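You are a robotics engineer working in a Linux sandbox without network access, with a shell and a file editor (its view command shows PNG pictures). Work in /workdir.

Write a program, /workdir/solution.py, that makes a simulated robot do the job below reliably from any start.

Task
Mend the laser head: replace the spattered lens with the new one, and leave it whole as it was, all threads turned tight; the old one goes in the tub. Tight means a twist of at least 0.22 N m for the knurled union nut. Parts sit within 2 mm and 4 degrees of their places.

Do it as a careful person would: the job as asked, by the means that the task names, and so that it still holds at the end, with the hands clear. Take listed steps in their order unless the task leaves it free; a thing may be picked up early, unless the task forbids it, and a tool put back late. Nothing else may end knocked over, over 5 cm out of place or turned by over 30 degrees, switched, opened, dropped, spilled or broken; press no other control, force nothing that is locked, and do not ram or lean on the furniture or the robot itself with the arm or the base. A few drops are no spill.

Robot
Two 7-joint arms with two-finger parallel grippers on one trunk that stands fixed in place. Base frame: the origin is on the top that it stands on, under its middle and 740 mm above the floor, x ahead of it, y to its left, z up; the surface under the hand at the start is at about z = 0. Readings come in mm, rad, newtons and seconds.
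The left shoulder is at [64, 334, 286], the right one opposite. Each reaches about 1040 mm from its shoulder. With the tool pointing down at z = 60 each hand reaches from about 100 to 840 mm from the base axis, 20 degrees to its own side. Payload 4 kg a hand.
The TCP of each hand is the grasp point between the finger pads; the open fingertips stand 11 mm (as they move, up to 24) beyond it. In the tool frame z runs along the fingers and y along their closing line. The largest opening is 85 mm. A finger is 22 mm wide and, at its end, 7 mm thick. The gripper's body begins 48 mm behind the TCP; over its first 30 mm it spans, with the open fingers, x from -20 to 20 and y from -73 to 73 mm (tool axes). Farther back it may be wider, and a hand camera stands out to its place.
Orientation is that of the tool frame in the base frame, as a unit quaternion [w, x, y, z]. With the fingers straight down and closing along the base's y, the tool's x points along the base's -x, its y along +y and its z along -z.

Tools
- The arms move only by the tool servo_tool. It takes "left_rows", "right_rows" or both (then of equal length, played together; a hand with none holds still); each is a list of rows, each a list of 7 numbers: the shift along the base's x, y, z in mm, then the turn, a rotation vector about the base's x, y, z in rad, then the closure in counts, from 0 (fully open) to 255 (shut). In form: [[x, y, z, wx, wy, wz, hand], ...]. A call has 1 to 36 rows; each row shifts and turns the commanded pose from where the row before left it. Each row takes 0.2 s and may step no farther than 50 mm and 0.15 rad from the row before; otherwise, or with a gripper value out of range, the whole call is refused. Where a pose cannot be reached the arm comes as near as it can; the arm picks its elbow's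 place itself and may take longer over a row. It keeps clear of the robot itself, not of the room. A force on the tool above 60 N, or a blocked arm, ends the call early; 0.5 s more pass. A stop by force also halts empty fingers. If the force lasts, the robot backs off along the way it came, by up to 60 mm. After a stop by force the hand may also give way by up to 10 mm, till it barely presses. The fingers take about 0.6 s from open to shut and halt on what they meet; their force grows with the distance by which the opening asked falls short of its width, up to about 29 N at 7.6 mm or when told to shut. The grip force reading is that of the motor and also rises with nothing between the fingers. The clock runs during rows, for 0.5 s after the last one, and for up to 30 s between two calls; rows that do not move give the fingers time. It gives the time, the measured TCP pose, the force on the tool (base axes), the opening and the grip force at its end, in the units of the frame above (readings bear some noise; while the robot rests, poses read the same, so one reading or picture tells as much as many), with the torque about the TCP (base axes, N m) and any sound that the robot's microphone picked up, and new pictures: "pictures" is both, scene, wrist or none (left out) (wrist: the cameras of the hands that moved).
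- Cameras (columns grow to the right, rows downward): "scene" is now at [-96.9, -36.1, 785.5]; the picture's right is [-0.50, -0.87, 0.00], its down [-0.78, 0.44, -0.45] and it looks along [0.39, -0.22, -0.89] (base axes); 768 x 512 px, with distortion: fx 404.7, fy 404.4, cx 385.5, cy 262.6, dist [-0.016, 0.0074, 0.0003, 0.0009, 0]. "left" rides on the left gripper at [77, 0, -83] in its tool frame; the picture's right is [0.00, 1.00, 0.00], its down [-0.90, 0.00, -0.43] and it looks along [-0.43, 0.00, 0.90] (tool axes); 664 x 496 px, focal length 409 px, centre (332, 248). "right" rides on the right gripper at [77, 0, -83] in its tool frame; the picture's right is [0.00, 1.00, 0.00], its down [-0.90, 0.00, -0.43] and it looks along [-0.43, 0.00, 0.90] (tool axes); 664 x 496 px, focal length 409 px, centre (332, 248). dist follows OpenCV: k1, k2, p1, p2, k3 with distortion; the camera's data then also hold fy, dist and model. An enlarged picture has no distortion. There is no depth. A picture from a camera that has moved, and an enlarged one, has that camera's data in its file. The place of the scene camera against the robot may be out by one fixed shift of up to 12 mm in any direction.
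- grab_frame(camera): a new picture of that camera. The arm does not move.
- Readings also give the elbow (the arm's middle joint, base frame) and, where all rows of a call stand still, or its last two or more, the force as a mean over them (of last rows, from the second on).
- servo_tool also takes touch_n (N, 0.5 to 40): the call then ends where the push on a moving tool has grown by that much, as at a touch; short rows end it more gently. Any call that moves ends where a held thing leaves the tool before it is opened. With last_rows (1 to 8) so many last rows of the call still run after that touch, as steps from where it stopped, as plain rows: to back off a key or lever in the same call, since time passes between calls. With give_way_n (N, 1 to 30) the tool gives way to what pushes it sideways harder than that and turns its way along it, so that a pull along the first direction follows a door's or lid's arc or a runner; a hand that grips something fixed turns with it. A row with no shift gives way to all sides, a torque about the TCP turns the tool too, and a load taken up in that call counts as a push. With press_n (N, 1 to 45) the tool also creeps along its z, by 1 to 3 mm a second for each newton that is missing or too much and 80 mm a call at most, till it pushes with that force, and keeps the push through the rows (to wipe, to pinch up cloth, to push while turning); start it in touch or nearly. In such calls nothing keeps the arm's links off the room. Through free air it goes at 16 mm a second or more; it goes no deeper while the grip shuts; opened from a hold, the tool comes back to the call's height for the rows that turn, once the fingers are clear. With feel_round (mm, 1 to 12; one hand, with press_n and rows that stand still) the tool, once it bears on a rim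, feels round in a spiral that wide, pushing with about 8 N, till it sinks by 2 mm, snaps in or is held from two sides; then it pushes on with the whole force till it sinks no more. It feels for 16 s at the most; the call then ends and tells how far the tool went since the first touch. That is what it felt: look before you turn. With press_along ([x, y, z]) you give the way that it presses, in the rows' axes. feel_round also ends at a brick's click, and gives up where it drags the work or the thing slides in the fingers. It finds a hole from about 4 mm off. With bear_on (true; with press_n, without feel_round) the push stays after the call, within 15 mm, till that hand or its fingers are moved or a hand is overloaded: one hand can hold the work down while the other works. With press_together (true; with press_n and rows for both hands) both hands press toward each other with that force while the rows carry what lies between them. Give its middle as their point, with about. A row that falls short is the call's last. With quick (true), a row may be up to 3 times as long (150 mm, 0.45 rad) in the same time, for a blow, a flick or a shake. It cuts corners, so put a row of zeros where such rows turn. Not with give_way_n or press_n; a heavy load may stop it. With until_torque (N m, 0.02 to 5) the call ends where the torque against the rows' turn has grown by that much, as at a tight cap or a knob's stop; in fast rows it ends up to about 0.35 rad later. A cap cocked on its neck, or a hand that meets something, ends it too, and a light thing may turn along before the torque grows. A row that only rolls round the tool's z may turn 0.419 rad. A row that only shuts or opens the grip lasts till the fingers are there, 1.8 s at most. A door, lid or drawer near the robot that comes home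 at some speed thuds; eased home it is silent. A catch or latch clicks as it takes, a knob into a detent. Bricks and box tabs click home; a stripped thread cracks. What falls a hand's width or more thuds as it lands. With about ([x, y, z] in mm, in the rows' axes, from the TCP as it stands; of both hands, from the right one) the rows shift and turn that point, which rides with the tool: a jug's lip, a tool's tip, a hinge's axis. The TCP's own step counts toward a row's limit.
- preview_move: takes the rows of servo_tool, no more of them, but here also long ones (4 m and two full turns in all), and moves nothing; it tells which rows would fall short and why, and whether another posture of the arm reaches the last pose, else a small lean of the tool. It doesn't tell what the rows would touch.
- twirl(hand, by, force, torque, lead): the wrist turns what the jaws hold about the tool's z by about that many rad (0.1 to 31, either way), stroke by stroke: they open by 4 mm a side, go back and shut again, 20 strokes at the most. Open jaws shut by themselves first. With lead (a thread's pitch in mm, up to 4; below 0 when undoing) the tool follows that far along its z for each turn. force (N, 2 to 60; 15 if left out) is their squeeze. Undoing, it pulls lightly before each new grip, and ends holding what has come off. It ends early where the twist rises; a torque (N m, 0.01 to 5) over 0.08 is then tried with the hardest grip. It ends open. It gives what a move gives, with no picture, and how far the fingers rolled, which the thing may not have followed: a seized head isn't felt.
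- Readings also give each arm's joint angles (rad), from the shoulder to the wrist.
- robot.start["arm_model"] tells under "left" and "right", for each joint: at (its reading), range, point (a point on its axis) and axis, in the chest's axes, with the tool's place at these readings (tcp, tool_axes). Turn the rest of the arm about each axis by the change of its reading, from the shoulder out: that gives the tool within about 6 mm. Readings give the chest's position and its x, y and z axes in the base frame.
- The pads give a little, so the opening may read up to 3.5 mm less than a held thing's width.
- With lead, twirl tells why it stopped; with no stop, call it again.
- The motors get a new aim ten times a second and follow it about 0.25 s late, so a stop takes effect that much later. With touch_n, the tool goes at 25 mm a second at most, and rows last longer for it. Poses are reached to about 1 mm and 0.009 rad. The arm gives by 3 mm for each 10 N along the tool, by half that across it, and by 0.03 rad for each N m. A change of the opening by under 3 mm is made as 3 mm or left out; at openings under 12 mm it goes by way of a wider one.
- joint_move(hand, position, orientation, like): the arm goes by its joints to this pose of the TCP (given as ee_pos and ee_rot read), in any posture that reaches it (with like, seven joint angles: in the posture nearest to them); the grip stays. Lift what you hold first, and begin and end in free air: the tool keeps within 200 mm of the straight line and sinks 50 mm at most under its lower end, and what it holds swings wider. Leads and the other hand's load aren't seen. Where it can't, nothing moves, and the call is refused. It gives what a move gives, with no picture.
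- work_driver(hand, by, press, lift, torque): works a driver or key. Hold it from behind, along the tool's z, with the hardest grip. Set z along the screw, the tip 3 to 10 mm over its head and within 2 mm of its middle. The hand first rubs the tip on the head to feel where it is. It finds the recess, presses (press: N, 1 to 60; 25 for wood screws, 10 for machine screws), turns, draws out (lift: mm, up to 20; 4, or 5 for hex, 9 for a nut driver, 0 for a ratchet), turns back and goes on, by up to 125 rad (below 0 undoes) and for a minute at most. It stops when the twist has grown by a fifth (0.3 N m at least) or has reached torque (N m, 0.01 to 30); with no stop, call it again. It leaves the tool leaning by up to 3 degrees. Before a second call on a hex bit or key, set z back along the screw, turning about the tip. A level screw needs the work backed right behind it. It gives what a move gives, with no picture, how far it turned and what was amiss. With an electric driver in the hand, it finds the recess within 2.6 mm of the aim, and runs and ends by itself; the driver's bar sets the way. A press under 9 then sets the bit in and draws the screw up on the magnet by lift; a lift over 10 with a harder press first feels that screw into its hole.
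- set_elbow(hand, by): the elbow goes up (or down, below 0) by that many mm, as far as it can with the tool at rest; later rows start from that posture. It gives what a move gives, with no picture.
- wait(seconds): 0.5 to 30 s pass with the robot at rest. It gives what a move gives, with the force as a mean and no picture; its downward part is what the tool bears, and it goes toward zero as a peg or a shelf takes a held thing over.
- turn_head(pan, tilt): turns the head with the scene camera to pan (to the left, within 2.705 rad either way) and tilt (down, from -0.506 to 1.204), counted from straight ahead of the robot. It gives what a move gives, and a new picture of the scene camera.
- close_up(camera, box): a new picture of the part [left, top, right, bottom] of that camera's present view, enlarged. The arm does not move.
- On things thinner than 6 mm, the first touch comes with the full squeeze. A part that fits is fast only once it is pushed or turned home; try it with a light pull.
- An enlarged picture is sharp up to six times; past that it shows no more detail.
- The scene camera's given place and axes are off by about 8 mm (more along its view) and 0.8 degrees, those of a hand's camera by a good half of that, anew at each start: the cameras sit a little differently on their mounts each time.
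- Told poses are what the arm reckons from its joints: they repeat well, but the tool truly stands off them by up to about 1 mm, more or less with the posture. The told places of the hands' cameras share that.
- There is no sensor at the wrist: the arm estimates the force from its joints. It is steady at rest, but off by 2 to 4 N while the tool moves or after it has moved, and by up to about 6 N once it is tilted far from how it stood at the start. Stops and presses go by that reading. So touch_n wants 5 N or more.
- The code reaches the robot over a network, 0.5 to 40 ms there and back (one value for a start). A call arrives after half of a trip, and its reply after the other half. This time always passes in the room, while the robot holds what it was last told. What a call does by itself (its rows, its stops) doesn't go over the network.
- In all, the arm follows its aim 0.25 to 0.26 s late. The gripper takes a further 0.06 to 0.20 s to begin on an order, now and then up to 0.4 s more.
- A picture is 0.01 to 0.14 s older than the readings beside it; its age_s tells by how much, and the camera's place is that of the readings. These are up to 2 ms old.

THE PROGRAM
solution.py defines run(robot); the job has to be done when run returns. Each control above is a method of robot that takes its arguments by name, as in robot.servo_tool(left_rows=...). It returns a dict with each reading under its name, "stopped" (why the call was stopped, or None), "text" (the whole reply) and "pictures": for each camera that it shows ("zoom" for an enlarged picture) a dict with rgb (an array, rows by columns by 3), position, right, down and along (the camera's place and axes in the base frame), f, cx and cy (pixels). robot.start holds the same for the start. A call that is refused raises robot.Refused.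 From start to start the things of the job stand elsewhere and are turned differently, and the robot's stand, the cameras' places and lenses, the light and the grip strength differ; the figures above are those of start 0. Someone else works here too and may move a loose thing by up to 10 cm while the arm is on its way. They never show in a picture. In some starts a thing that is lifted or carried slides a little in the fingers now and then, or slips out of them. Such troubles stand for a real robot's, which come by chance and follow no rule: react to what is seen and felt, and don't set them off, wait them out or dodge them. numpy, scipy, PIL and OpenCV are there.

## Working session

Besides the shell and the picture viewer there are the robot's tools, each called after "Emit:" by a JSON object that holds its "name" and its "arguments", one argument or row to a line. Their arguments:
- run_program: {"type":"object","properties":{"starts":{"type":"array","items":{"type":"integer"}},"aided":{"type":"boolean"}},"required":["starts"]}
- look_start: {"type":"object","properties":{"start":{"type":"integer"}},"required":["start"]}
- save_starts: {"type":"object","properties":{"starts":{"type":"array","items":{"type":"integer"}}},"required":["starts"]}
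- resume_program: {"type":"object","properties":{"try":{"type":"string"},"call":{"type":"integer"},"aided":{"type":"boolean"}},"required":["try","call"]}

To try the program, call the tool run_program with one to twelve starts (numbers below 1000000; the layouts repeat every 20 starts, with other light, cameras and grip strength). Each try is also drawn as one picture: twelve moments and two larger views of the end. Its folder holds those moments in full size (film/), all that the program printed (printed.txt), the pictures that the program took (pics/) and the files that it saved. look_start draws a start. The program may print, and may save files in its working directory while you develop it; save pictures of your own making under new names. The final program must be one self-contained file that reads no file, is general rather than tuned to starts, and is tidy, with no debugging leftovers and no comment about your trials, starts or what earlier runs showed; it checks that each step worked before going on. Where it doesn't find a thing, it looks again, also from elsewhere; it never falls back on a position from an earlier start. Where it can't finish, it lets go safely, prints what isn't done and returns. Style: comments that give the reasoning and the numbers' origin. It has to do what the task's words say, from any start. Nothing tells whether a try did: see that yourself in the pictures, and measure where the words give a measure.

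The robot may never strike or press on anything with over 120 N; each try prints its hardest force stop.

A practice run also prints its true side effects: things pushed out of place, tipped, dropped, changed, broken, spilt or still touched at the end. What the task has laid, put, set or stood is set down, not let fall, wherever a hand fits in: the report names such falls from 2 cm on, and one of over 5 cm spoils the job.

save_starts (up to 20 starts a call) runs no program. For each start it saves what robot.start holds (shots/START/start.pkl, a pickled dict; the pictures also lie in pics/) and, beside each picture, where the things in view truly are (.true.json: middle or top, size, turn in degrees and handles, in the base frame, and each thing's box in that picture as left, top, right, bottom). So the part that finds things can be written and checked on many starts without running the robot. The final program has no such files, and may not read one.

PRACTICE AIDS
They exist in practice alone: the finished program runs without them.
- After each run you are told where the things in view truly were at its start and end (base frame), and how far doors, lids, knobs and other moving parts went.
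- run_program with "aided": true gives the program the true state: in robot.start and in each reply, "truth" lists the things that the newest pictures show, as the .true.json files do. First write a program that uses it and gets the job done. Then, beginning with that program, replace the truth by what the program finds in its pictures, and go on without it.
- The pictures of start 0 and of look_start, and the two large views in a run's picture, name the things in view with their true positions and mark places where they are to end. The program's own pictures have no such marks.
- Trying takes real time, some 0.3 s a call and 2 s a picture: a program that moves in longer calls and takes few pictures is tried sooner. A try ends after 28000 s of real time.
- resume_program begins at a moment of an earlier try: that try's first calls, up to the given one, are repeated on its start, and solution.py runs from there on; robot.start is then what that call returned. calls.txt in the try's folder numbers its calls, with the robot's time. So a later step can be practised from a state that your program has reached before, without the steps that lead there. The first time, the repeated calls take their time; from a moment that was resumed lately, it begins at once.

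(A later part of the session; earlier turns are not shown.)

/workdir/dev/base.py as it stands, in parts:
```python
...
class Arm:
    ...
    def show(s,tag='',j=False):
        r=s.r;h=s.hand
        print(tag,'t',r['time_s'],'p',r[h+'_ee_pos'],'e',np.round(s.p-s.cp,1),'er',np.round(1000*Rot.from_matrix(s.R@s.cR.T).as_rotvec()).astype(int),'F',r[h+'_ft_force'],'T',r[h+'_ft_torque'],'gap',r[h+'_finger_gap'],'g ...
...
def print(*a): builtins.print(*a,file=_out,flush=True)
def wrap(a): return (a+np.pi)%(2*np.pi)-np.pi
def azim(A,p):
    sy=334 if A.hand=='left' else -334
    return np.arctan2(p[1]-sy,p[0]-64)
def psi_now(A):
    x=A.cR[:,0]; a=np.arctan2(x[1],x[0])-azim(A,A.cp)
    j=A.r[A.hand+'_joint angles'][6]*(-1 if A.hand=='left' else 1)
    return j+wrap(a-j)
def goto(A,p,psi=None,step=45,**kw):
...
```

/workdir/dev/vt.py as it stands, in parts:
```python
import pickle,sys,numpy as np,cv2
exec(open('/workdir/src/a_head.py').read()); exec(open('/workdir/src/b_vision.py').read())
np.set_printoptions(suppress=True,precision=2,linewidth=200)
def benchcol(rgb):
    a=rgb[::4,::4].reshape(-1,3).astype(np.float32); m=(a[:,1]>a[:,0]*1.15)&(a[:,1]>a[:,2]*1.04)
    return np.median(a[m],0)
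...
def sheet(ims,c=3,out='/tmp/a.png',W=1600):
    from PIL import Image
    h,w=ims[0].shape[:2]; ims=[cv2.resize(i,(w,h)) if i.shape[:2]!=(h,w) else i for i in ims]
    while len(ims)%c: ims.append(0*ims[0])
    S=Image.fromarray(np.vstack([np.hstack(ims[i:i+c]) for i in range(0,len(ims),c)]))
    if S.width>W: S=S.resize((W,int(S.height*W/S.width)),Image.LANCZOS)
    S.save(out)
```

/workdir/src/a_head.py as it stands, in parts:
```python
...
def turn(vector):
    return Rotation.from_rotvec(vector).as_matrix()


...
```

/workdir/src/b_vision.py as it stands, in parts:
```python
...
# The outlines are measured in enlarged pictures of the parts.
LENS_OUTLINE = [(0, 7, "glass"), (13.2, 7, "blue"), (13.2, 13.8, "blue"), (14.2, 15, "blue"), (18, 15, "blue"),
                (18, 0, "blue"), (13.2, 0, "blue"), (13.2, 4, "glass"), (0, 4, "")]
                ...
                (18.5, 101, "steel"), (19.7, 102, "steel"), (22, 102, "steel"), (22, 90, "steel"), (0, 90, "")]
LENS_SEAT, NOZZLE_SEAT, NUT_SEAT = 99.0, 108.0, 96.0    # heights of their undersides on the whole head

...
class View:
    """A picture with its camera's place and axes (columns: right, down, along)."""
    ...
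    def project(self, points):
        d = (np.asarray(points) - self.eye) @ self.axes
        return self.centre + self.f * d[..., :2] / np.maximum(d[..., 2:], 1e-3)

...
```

```bash
cd /workdir; python3 - <<'E'
s=open('src/b_vision.py').read()
a=s.index('LENS_OUTLINE = '); b=s.index('LENS_SEAT,')
s=s[:a]+'''LENS_OUTLINE = [(0, 7.5, "glass"), (13.2, 7.5, "blue"), (13.2, 14.55, "blue"), (14.2, 15, "blue"),
                (17.92, 15, "blue"), (17.92, 2.4, "blue"), (15.5, 0, "blue"), (13.2, 0, "blue"), (13.2, 5, "glass"),
                (0, 5, "")]
NOZZLE_OUTLINE = [(0, 70, "hollow"), (1.8, 70, "hollow"), (1.8, 84, "copper"), (4, 84, "copper"),
                  (10.65, 60.2, "copper"), (10.35, 55.5, "steel"), (10.9, 55, "steel"), (10.9, 17.6, "brass"),
                  (17.92, 17.6, "brass"), (17.92, 6, "brass"), (12.5, 6, "brass"), (12.5, 0, "brass"), (0, 0, "")]
NUT_OUTLINE = [(12, 32, "hollow"), (12, 34.3, "dark"), (13, 35, "dark"), (26.2, 35, "dark"), (26.7, 1.6, "dark"),
               (25, 0, "dark"), (22, 0, "hollow"), (22, 32, "hollow"), (12, 32, "")]
NECK_OUTLINE = [(0, 97, "window"), (11.9, 97, "window"), (11.9, 99, "steel"), (18.5, 99, "steel"),
                (18.5, 101, "steel"), (19.7, 102, "steel"), (22, 102, "steel"), (22, 90, "steel"), (0, 90, "")]
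'''+s[b:]
open('src/b_vision.py','w').write(s)
E
cat > /tmp/t4.py <<'E'
exec(open('/workdir/dev/vt.py').read())
L=pickle.load(open('/workdir/runs/008_start0/log.pkl','rb')); M=pickle.load(open('/workdir/runs/009_start0/log.pkl','rb'))
bc=benchcol(L[0]['pic']['rgb'])
MA=np.array([[0,1,0],[-.903,0,-.43],[-.43,0,.903]]).T
X=np.array([-2.89,-1.45,-4.36,-0.72,8.05,3.76])
def ext(gap): return 11+57.15*(np.sqrt(1-(gap/114.3-0.1)**2)-0.765)
def hulls(gap):
    g=gap/2; e=ext(gap); o=[]
    for s in (-1,1):
        for pts in ([(11.5,g,e+.5),(11.5,g+8,e+.5),(11.5,g,e-39),(11.5,g+8,e-39)],
                    [(8,g+6,e-8),(8,g+13,e-14),(14,g+20,e-42),(14,g+3,e-42)],
                    [(20,g+2,e-37),(20,g+14,e-37),(20,6,-52),(20,6,-70),(20,g+33,e-52),(20,g+33,-70)]):
            o.append(np.array([(k*x,s*y,z) for x,y,z in pts for k in (-1,1)]))
    return o
ims=[]
for e in (L[1],L[13],L[8],L[25],L[27],L[21]):
    c=e['pic']; A=np.array([c['right'],c['down'],c['along']]).T; Rt=A@MA.T
    v=View(c,e['p']+Rt@(np.array([77,0,-83])+X[:3]),A@turn(X[3:]/1000),bc)
    im=np.clip(v.rgb*1.8,0,255).astype(np.uint8)
    for h in hulls(e['gap']): cv2.polylines(im,[cv2.convexHull(v.project(e['p']+h@Rt.T).astype(np.int32))],True,(255,0,0))
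    ims.append(im); print(e['gap'])
sheet(ims,W=2000)
E
python3 /tmp/t4.py
```

```text
85.1
69.9
53.6
42.1
35.2
22.1
```

View /tmp/a.png

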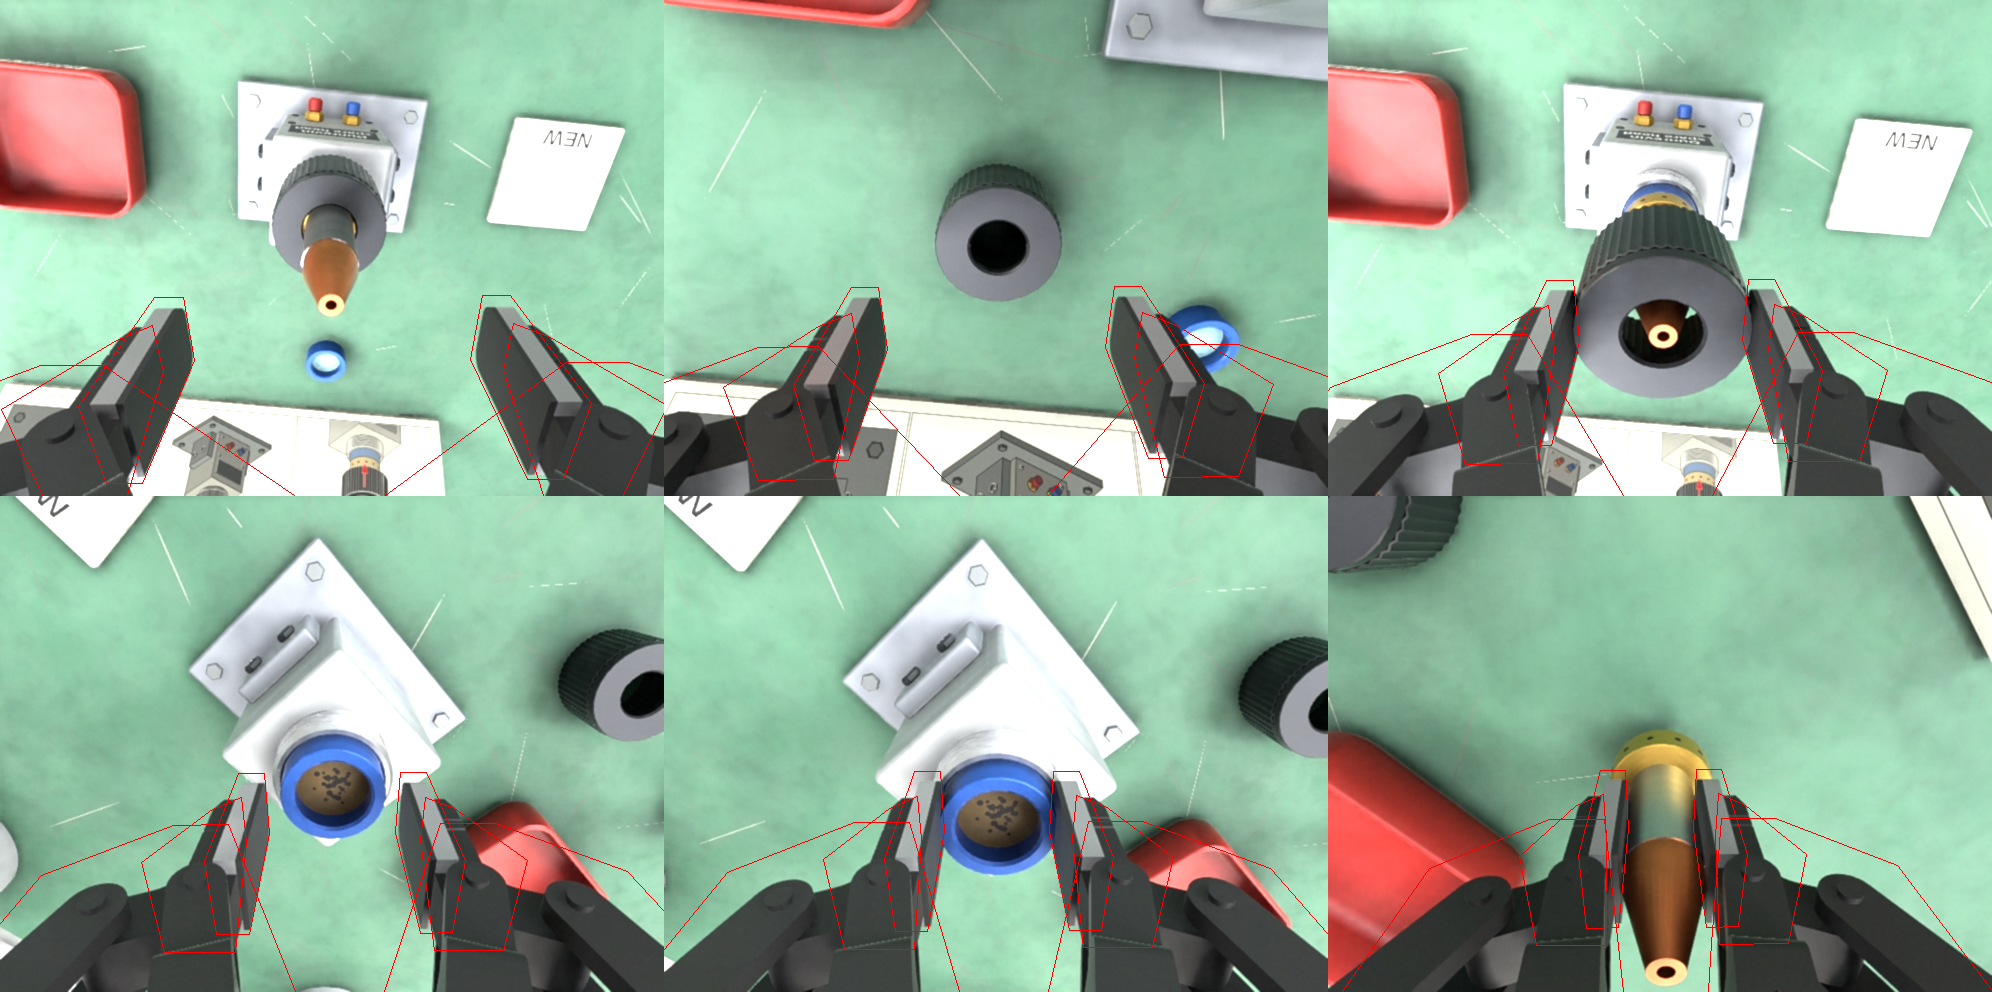

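```bash
cd /workdir; cat > dev/e9.py <<'E'
def run(robot):
    Z=np.array([0,0,1.])
    A=Arm(robot,'left'); B=Arm(robot,'right')
    for X,Y,sg in ((A,B,1),(B,A,-1)):
        goto(Y,[330,-sg*540,430],psi_now(Y)*0.3); goto(X,[250,0,240],0.); X.show('at',True)
        first=True
        for P in ([68,97],[88,59],[113,3],[84,176],[136,88],[132,145],[157,242],[198,261],[160,-103],[60,-60],[100,-150],[256,160],[150,-350],[275,-285],[450,-300]):
            o=[]
            for psi in (-2.4,-1.6,-.8,0,.8,1.6,2.4):
                p=np.array([*P,240.]); t=psi-psi_now(X)+wrap(azim(X,p)-azim(X,X.cp))
                rows=[[*map(float,(p-X.cp)/2),0,0,float(t/2),100]]*2+[[0,0,-212,0,0,0,100]]
                t0=time.time()
                try: r=robot.preview_move(**{X.hand+'_rows':rows})
                except robot.Refused as e: print('REF',e); continue
                if first: print({k:v for k,v in r.items()}); first=False
                print(X.hand,P,psi,round(time.time()-t0,1),r['text'][:330])
E
cat dev/base.py dev/e9.py > solution.py
```

```text
(no output)
```

Emit:
{"name": "run_program", "arguments": {
  "starts": [14],
  "aided": true
}}

```text
start 14: the program ran to its end; ended at 17 s after 214 calls; force stops 0; side effects: none; picture: runs/011_start14/film.png
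truly, at the start (base frame, mm): new lens middle [68.0, 97.0, 8.0], turned 42.0 degrees; welding nozzle middle [225.0, 100.0, 150.0], turned -90.0 degrees; knurled union nut middle [225.0, 100.0, 114.0], turned -90.0 degrees; used tub top [225.0, -85.0, 4.0], turned -90.0 degrees; laser head leaflet middle [502.0, 85.0, 133.0], turned -98.0 degrees; optics pad middle [220.0, 270.0, 3.0], turned -90.0 degrees; tub middle [225.0, -85.0, 16.0], turned -90.0 degrees
truly, at the end (base frame, mm): new lens middle [68.0, 97.0, 8.0], turned 42.0 degrees; welding nozzle middle [225.0, 100.0, 150.0], turned -90.0 degrees; knurled union nut middle [225.0, 100.0, 114.0], turned -90.0 degrees; used tub top [225.0, -85.0, 4.0], turned -90.0 degrees; tub middle [225.0, -85.0, 16.0], turned -90.0 degrees; laser head leaflet middle [502.0, 85.0, 133.0], turned -98.0 degrees; optics pad middle [220.0, 270.0, 3.0], turned -90.0 degrees
```

```bash
cd /workdir; head -3 runs/011_start14/out.txt | cut -c1-900; python3 - <<'E'
import re,collections
d=collections.OrderedDict(); kinds=collections.Counter()
for l in open('/workdir/runs/011_start14/out.txt'):
    m=re.match(r'(left|right) (\[.*?\]) (\S+) (\S+) (.*)',l)
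    if m:
        k=re.sub(r'-?[\d.]+','#',m[5])[:260]; kinds[k]+=1
        d.setdefault((m[1],m[2]),[]).append(list(kinds).index(k))
for i,k in enumerate(kinds): print(i,kinds[k],k)
for k,v in d.items(): print(k,v)
E
```

```text
at t 8.6 p [249.4, -0.2, 240.1] e [-0.4 -0.1  0.1] er [ 2 -4  1] F [0.6, 1.2, -0.8] T [-0.23, 0.06, -0.14] gap 85.2 gf 0.0 j7 [1.915, 0.401, 1.19, 1.831, -0.4, 1.182, 0.466] [11.9, 167.0, 671.1] 
{'stopped': None, 'text': 'every row is in reach', 'every row is in reach': '', 'truth': [{'name': 'new lens', 'centre': [68.0, 97.0, 8.0], 'size': [36.0, 36.0, 15.0], 'yaw': 42.0, 'tilt': 0, 'foot_top_z': [0.0, 15.0]}, {'name': 'welding nozzle', 'centre': [225.0, 100.0, 150.0], 'size': [36.0, 36.0, 84.0], 'yaw': -90.0, 'tilt': 0, 'foot_top_z': [108.0, 192.0]}, {'name': 'knurled union nut', 'centre': [225.0, 100.0, 114.0], 'size': [54.0, 54.0, 35.0], 'yaw': -90.0, 'tilt': 0, 'foot_top_z': [96.0, 131.0]}, {'name': 'used tub', 'top': [225.0, -85.0, 4.0], 'size': [99.0, 89.0], 'yaw': -90.0}, {'name': 'tub', 'centre': [225.0, -85.0, 16.0], 'size': [105.0, 95.0, 32.0], 'yaw': -90.0, 'tilt': 0, 'foot_top_z': [0.0, 32.0]}, {'name': 'laser head leaflet', 'centre': [502.0, 85.0, 133.0], 'size': [420.0, 193.0, 265.0], 'yaw': -98.0, 'tilt': 0, 'foot_top_z': [0.0, 265.0]}, {'name': 'optics pad', 'ce
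left [68, 97] -2.4 1.1 every row is in reach
0 121 every row is in reach
1 4 left hand would fall short: row # (row #: the arm would meet the robot's body; short by # mm and # rad; no clear posture reaches the last pose from here; it does with the tool turned by [#, #, #] rad about the base axes)
2 24 left hand would fall short: row # (row #: joint # at its end (# is at the shoulder); short by # mm and # rad; no clear posture reaches the last pose from here; it does with the tool turned by [#, #, #] rad about the base axes)
3 3 left hand would fall short: row # (row #: joint #, # at its end (# is at the shoulder); short by # mm and # rad; no clear posture reaches the last pose from here; it does with the tool turned by [#, #, #] rad about the base axes)
4 5 left hand would fall short: row # (row #: the arm would meet the robot's body; short by # mm and # rad; no clear posture reaches the last pose from here)
5 3 left hand would fall short: row #, # (row #: the arm would meet the other arm; short by # mm and # rad; no clear posture reaches the last pose from here; it does with the tool turned by [#, #, #] rad about the base axes)
6 4 left hand would fall short: row #, # (row #: the arm would meet the other arm; short by # mm and # rad; no clear posture reaches the last pose from here)
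7 7 left hand would fall short: row #, # (row #: joint # at its end (# is at the shoulder); short by # mm and # rad; no clear posture reaches the last pose from here; it does with the tool turned by [#, #, #] rad about the base axes)
8 5 right hand would fall short: row # (row #: the arm would meet the robot's body; short by # mm and # rad; no clear posture reaches the last pose from here; it does with the tool turned by [#, #, #] rad about the base axes)
9 2 right hand would fall short: row # (row #: the arm would meet the other arm; short by # mm and # rad; another posture of the arm reaches the last pose)
10 3 right hand would fall short: row #, # (row #: the arm would meet the other arm; short by # mm and # rad; no clear posture reaches the last pose from here; it does with the tool turned by [#, #, #] rad about the base axes)
11 4 right hand would fall short: row #, # (row #: the arm would meet the other arm; short by # mm and # rad; another posture of the arm reaches the last pose)
12 4 right hand would fall short: row # (row #: the arm would meet the robot's body; short by # mm and # rad; no clear posture reaches the last pose from here)
13 12 right hand would fall short: row # (row #: joint # at its end (# is at the shoulder); short by # mm and # rad; no clear posture reaches the last pose from here; it does with the tool turned by [#, #, #] rad about the base axes)
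14 3 right hand would fall short: row #, # (row #: the arm would meet the robot's body; short by # mm and # rad; no clear posture reaches the last pose from here; it does with the tool turned by [#, #, #] rad about the base axes)
15 4 right hand would fall short: row #, # (row #: the arm would meet the robot's body; short by # mm and # rad; no clear posture reaches the last pose from here)
16 2 right hand would fall short: row # (row #: joint #, # at its end (# is at the shoulder); short by # mm and # rad; no clear posture reaches the last pose from here; it does with the tool turned by [#, #, #] rad about the base axes)
('left', '[68, 97]') [0, 0, 0, 0, 0, 0, 0]
('left', '[88, 59]') [1, 0, 0, 0, 1, 0, 0]
('left', '[113, 3]') [0, 0, 0, 0, 0, 0, 0]
('left', '[84, 176]') [2, 2, 2, 2, 2, 2, 2]
('left', '[136, 88]') [0, 0, 0, 0, 0, 0, 0]
('left', '[132, 145]') [2, 2, 2, 2, 2, 2, 3]
('left', '[157, 242]') [1, 2, 2, 2, 3, 2, 2]
('left', '[198, 261]') [2, 2, 2, 3, 2, 2, 2]
('left', '[160, -103]') [0, 0, 0, 0, 0, 0, 0]
('left', '[60, -60]') [1, 4, 4, 4, 0, 4, 4]
('left', '[100, -150]') [0, 0, 0, 0, 0, 0, 0]
('left', '[256, 160]') [0, 0, 0, 0, 0, 0, 0]
('left', '[150, -350]') [5, 6, 6, 6, 5, 5, 6]
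('left', '[275, -285]') [0, 0, 0, 0, 0, 0, 0]
('left', '[450, -300]') [7, 7, 7, 7, 7, 7, 7]
('right', '[68, 97]') [0, 0, 0, 0, 0, 0, 0]
('right', '[88, 59]') [8, 0, 0, 0, 8, 0, 8]
('right', '[113, 3]') [0, 0, 0, 0, 0, 0, 0]
('right', '[84, 176]') [0, 0, 0, 9, 0, 0, 0]
('right', '[136, 88]') [0, 0, 0, 0, 0, 0, 0]
('right', '[132, 145]') [0, 0, 0, 0, 0, 0, 0]
('right', '[157, 242]') [9, 0, 10, 11, 10, 10, 11]
('right', '[198, 261]') [0, 0, 0, 0, 11, 11, 0]
('right', '[160, -103]') [0, 0, 0, 0, 0, 0, 0]
('right', '[60, -60]') [0, 8, 12, 12, 8, 12, 12]
('right', '[100, -150]') [13, 13, 13, 13, 13, 13, 13]
('right', '[256, 160]') [0, 0, 0, 0, 0, 0, 0]
('right', '[150, -350]') [14, 15, 15, 14, 15, 15, 14]
('right', '[275, -285]') [16, 16, 13, 13, 13, 13, 13]
('right', '[450, -300]') [0, 0, 0, 0, 0, 0, 0]
```

```bash
cd /workdir; grep -E "^(turned|fine|over|pull|grip|nut)" runs/010_start0/out.txt | sed -e 's/ er \[[^]]*\]//' | cut -c1-230 | head -32; cat > /tmp/t5.py <<'E'
exec(open('/workdir/dev/vt.py').read())
L=pickle.load(open('/workdir/runs/008_start0/log.pkl','rb'))
bc=benchcol(L[0]['pic']['rgb'])
MA=np.array([[0,1,0],[-.903,0,-.43],[-.43,0,.903]]).T
X=np.array([-2.89,-1.45,-4.36,-0.72,8.05,3.76]); H=np.array([274.4,-100,0])
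boxes=[(-45,45,-62,62,0,8),(-32,32,-32,32,8,90),(-20,20,-42,42,8,45),(-54,-32,-18,18,25,40),(-47.5,47.5,-185-52.5,-185+52.5,0,32)]
ims=[]
for e in (L[1],L[2],L[11],L[25],L[13],L[3]):
    c=e['pic']; A=np.array([c['right'],c['down'],c['along']]).T; Rt=A@MA.T
    v=View(c,e['p']+Rt@(np.array([77,0,-83])+X[:3]),A@turn(X[3:]/1000),bc)
    im=cv2.resize(c['rgb'],None,fx=2,fy=2,interpolation=cv2.INTER_CUBIC)
    for b in boxes:
        P=np.array([[b[i],b[2+j],b[4+k]] for i in (0,1) for j in (0,1) for k in (0,1)])+H; u=np.round((v.project(P)+.5)*2-.5).astype(int)
        for i in range(8):
            for m in (1,2,4):
                if not i&m: cv2.line(im,tuple(u[i]),tuple(u[i|m]),(255,0,255),1)
    ims.append(im)
sheet([ims[0][60:560,0:900],ims[1][60:560,220:1120],ims[3][40:540,220:1120],ims[4][0:500,428:1328]],c=2,W=1800)
E
python3 /tmp/t5.py
```

```text
nut grip t 186.6 p [400.3, -200.2, 44.8] e [ 0.2 -0.3 -0.1] F [0.4, -0.4, 1.0] T [0.12, 0.16, -0.12] gap 54.1 gf 28.4 j7 1.115  
nut half t 193.9 p [275.2, -99.8, 159.3] e [ 0.1  0.1 -0.5] F [0.0, -0.2, 0.6] T [0.0, 0.1, -0.07] gap 54.1 gf 29.3 j7 1.189  
nut down t 196.4 p [275.7, -99.5, 147.4] e [0. 0. 0.] F [1.3, 0.6, 1.8] T [0.0, 0.12, -0.09] gap 54.1 gf 28.8 j7 1.171  stopped in row 8 (right hand): the force on the tool changed by as much as was asked; the commanded pose now l
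turned t 200.2 p [275.0, -99.4, 146.2] e [-0.7  0.1 -0.1] F [-4.9, -3.3, -1.5] T [0.17, 0.1, -0.08] gap 54.1 gf 28.4 j7 -1.349  
pull t 201.1 p [275.0, -99.4, 146.3] e [-0.7  0.1 -4. ] F [-2.5, 0.5, -12.6] T [0.24, 0.06, -0.12] gap 54.1 gf 27.9 j7 -1.349  
grip t 209.5 p [274.6, -99.9, 146.4] e [-0.4  0.1 -0.1] F [1.7, 1.9, -0.1] T [0.1, 0.06, -0.16] gap 53.1 gf 28.3 j7 1.34  
turned t 215.1 p [275.1, -100.0, 145.5] e [0.1 0.  0.1] F [-0.1, -1.5, 0.9] T [0.27, -0.17, 0.05] gap 53.1 gf 27.8 j7 -1.33  
grip t 222.2 p [274.8, -99.8, 146.6] e [-0.2  0.2  0.1] F [1.8, 2.2, 0.2] T [0.2, 0.0, -0.08] gap 53.6 gf 28.7 j7 1.361  
turned t 226.1 p [275.3, -100.3, 144.9] e [ 0.3 -0.3 -0.5] F [1.4, -1.9, 0.3] T [0.23, 0.0, -0.07] gap 52.9 gf 27.8 j7 -1.375  
grip t 233.3 p [274.6, -99.9, 148.0] e [-0.4  0.1  1.5] F [-3.2, -0.4, 5.7] T [0.19, -0.04, 0.07] gap 52.4 gf 28.4 j7 1.365  
turned t 237.2 p [275.1, -100.0, 147.5] e [0.1 0.  2.1] F [-0.1, 0.9, 4.3] T [0.22, 0.06, -0.04] gap 52.4 gf 28.2 j7 -1.379  
grip t 244.6 p [275.0, -100.1, 147.4] e [ 0.  -0.1  0.9] F [0.7, 0.5, 2.7] T [0.31, -0.01, -0.04] gap 52.0 gf 28.4 j7 1.337  
turned t 248.4 p [275.3, -99.6, 146.8] e [0.3 0.4 1.4] F [-1.3, 0.4, 4.4] T [0.17, -0.08, -0.15] gap 52.0 gf 28.0 j7 -1.335  
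grip t 255.9 p [275.1, -99.8, 146.6] e [0.1 0.2 0.1] F [0.5, 2.4, 0.7] T [-0.05, -0.21, -0.1] gap 51.3 gf 28.4 j7 1.353  
fine t 257.6 p [275.1, -100.1, 146.5] e [ 0.1 -0.1  0. ] F [-0.8, 0.8, 1.2] T [0.1, -0.2, -0.07] gap 51.3 gf 28.7 j7 1.119  
fine t 259.3 p [275.0, -100.3, 146.4] e [ 0.  -0.3 -0.1] F [-0.2, -1.9, 0.9] T [0.37, -0.02, -0.09] gap 51.3 gf 28.6 j7 0.888  
fine t 261.5 p [274.8, -100.6, 146.4] e [-0.2 -0.6 -0.1] F [0.3, -1.1, 0.1] T [0.16, 0.11, 0.13] gap 51.3 gf 28.2 j7 0.658  
fine t 263.6 p [274.5, -100.9, 146.3] e [0. 0. 0.] F [-1.0, -1.1, 0.4] T [0.21, -0.16, -0.21] gap 51.3 gf 28.5 j7 0.478  stopped in row 6 (right hand): the torque grew by the amount asked; the commanded pose is now the measured on
over t 264.3 p [274.5, -100.9, 146.4] e [0.  0.  0.1] F [0.7, -0.4, 0.6] T [0.07, 0.01, 0.3] gap 51.3 gf 28.9 j7 0.469  
over t 265.1 p [274.5, -100.9, 146.4] e [0.  0.  0.1] F [0.4, -0.2, 0.7] T [0.11, 0.05, 0.67] gap 51.3 gf 28.3 j7 0.456  
over t 265.9 p [274.3, -100.3, 146.3] e [-0.2  0.6  0. ] F [1.4, -0.5, 0.9] T [0.3, 0.34, 0.62] gap 51.5 gf 28.5 j7 0.435  
over t 266.6 p [274.6, -100.9, 146.3] e [0.1 0.  0. ] F [-0.2, -2.3, 1.5] T [0.33, 0.12, 0.56] gap 52.0 gf 28.8 j7 0.407  
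over t 267.4 p [274.5, -100.6, 146.3] e [0.  0.3 0. ] F [-0.8, -0.4, 0.7] T [0.05, 0.05, 0.67] gap 52.0 gf 29.1 j7 0.387  
over t 268.1 p [274.5, -100.8, 146.2] e [ 0.   0.1 -0.1] F [0.1, -0.6, 0.6] T [0.15, 0.07, 0.39] gap 52.0 gf 28.8 j7 0.363  
over t 268.9 p [274.4, -100.6, 146.2] e [-0.1  0.3 -0.1] F [-0.9, -0.3, 1.3] T [0.22, -0.03, 0.33] gap 52.4 gf 29.1 j7 0.342  
over t 269.6 p [274.3, -100.4, 146.2] e [-0.2  0.5 -0.1] F [-0.8, -0.8, 0.7] T [0.31, 0.04, 0.61] gap 52.4 gf 28.7 j7 0.319  
over t 270.4 p [274.3, -100.5, 146.1] e [-0.2  0.4 -0.2] F [0.1, -0.6, 1.7] T [0.14, 0.28, 0.32] gap 52.4 gf 28.8 j7 0.295  
over t 271.2 p [274.3, -100.5, 146.1] e [-0.2  0.4 -0.2] F [-0.3, -0.1, 0.6] T [0.05, 0.0, 0.27] gap 52.4 gf 28.6 j7 0.271  
over t 271.9 p [274.4, -100.3, 146.2] e [-0.1  0.6 -0.1] F [0.2, -1.1, 2.4] T [0.2, 0.14, 0.32] gap 52.0 gf 28.6 j7 0.248  
over t 272.7 p [274.5, -101.0, 146.1] e [ 0.  -0.1 -0.2] F [-1.7, -0.5, 0.5] T [0.11, 0.29, 0.18] gap 52.0 gf 29.1 j7 0.232  
```

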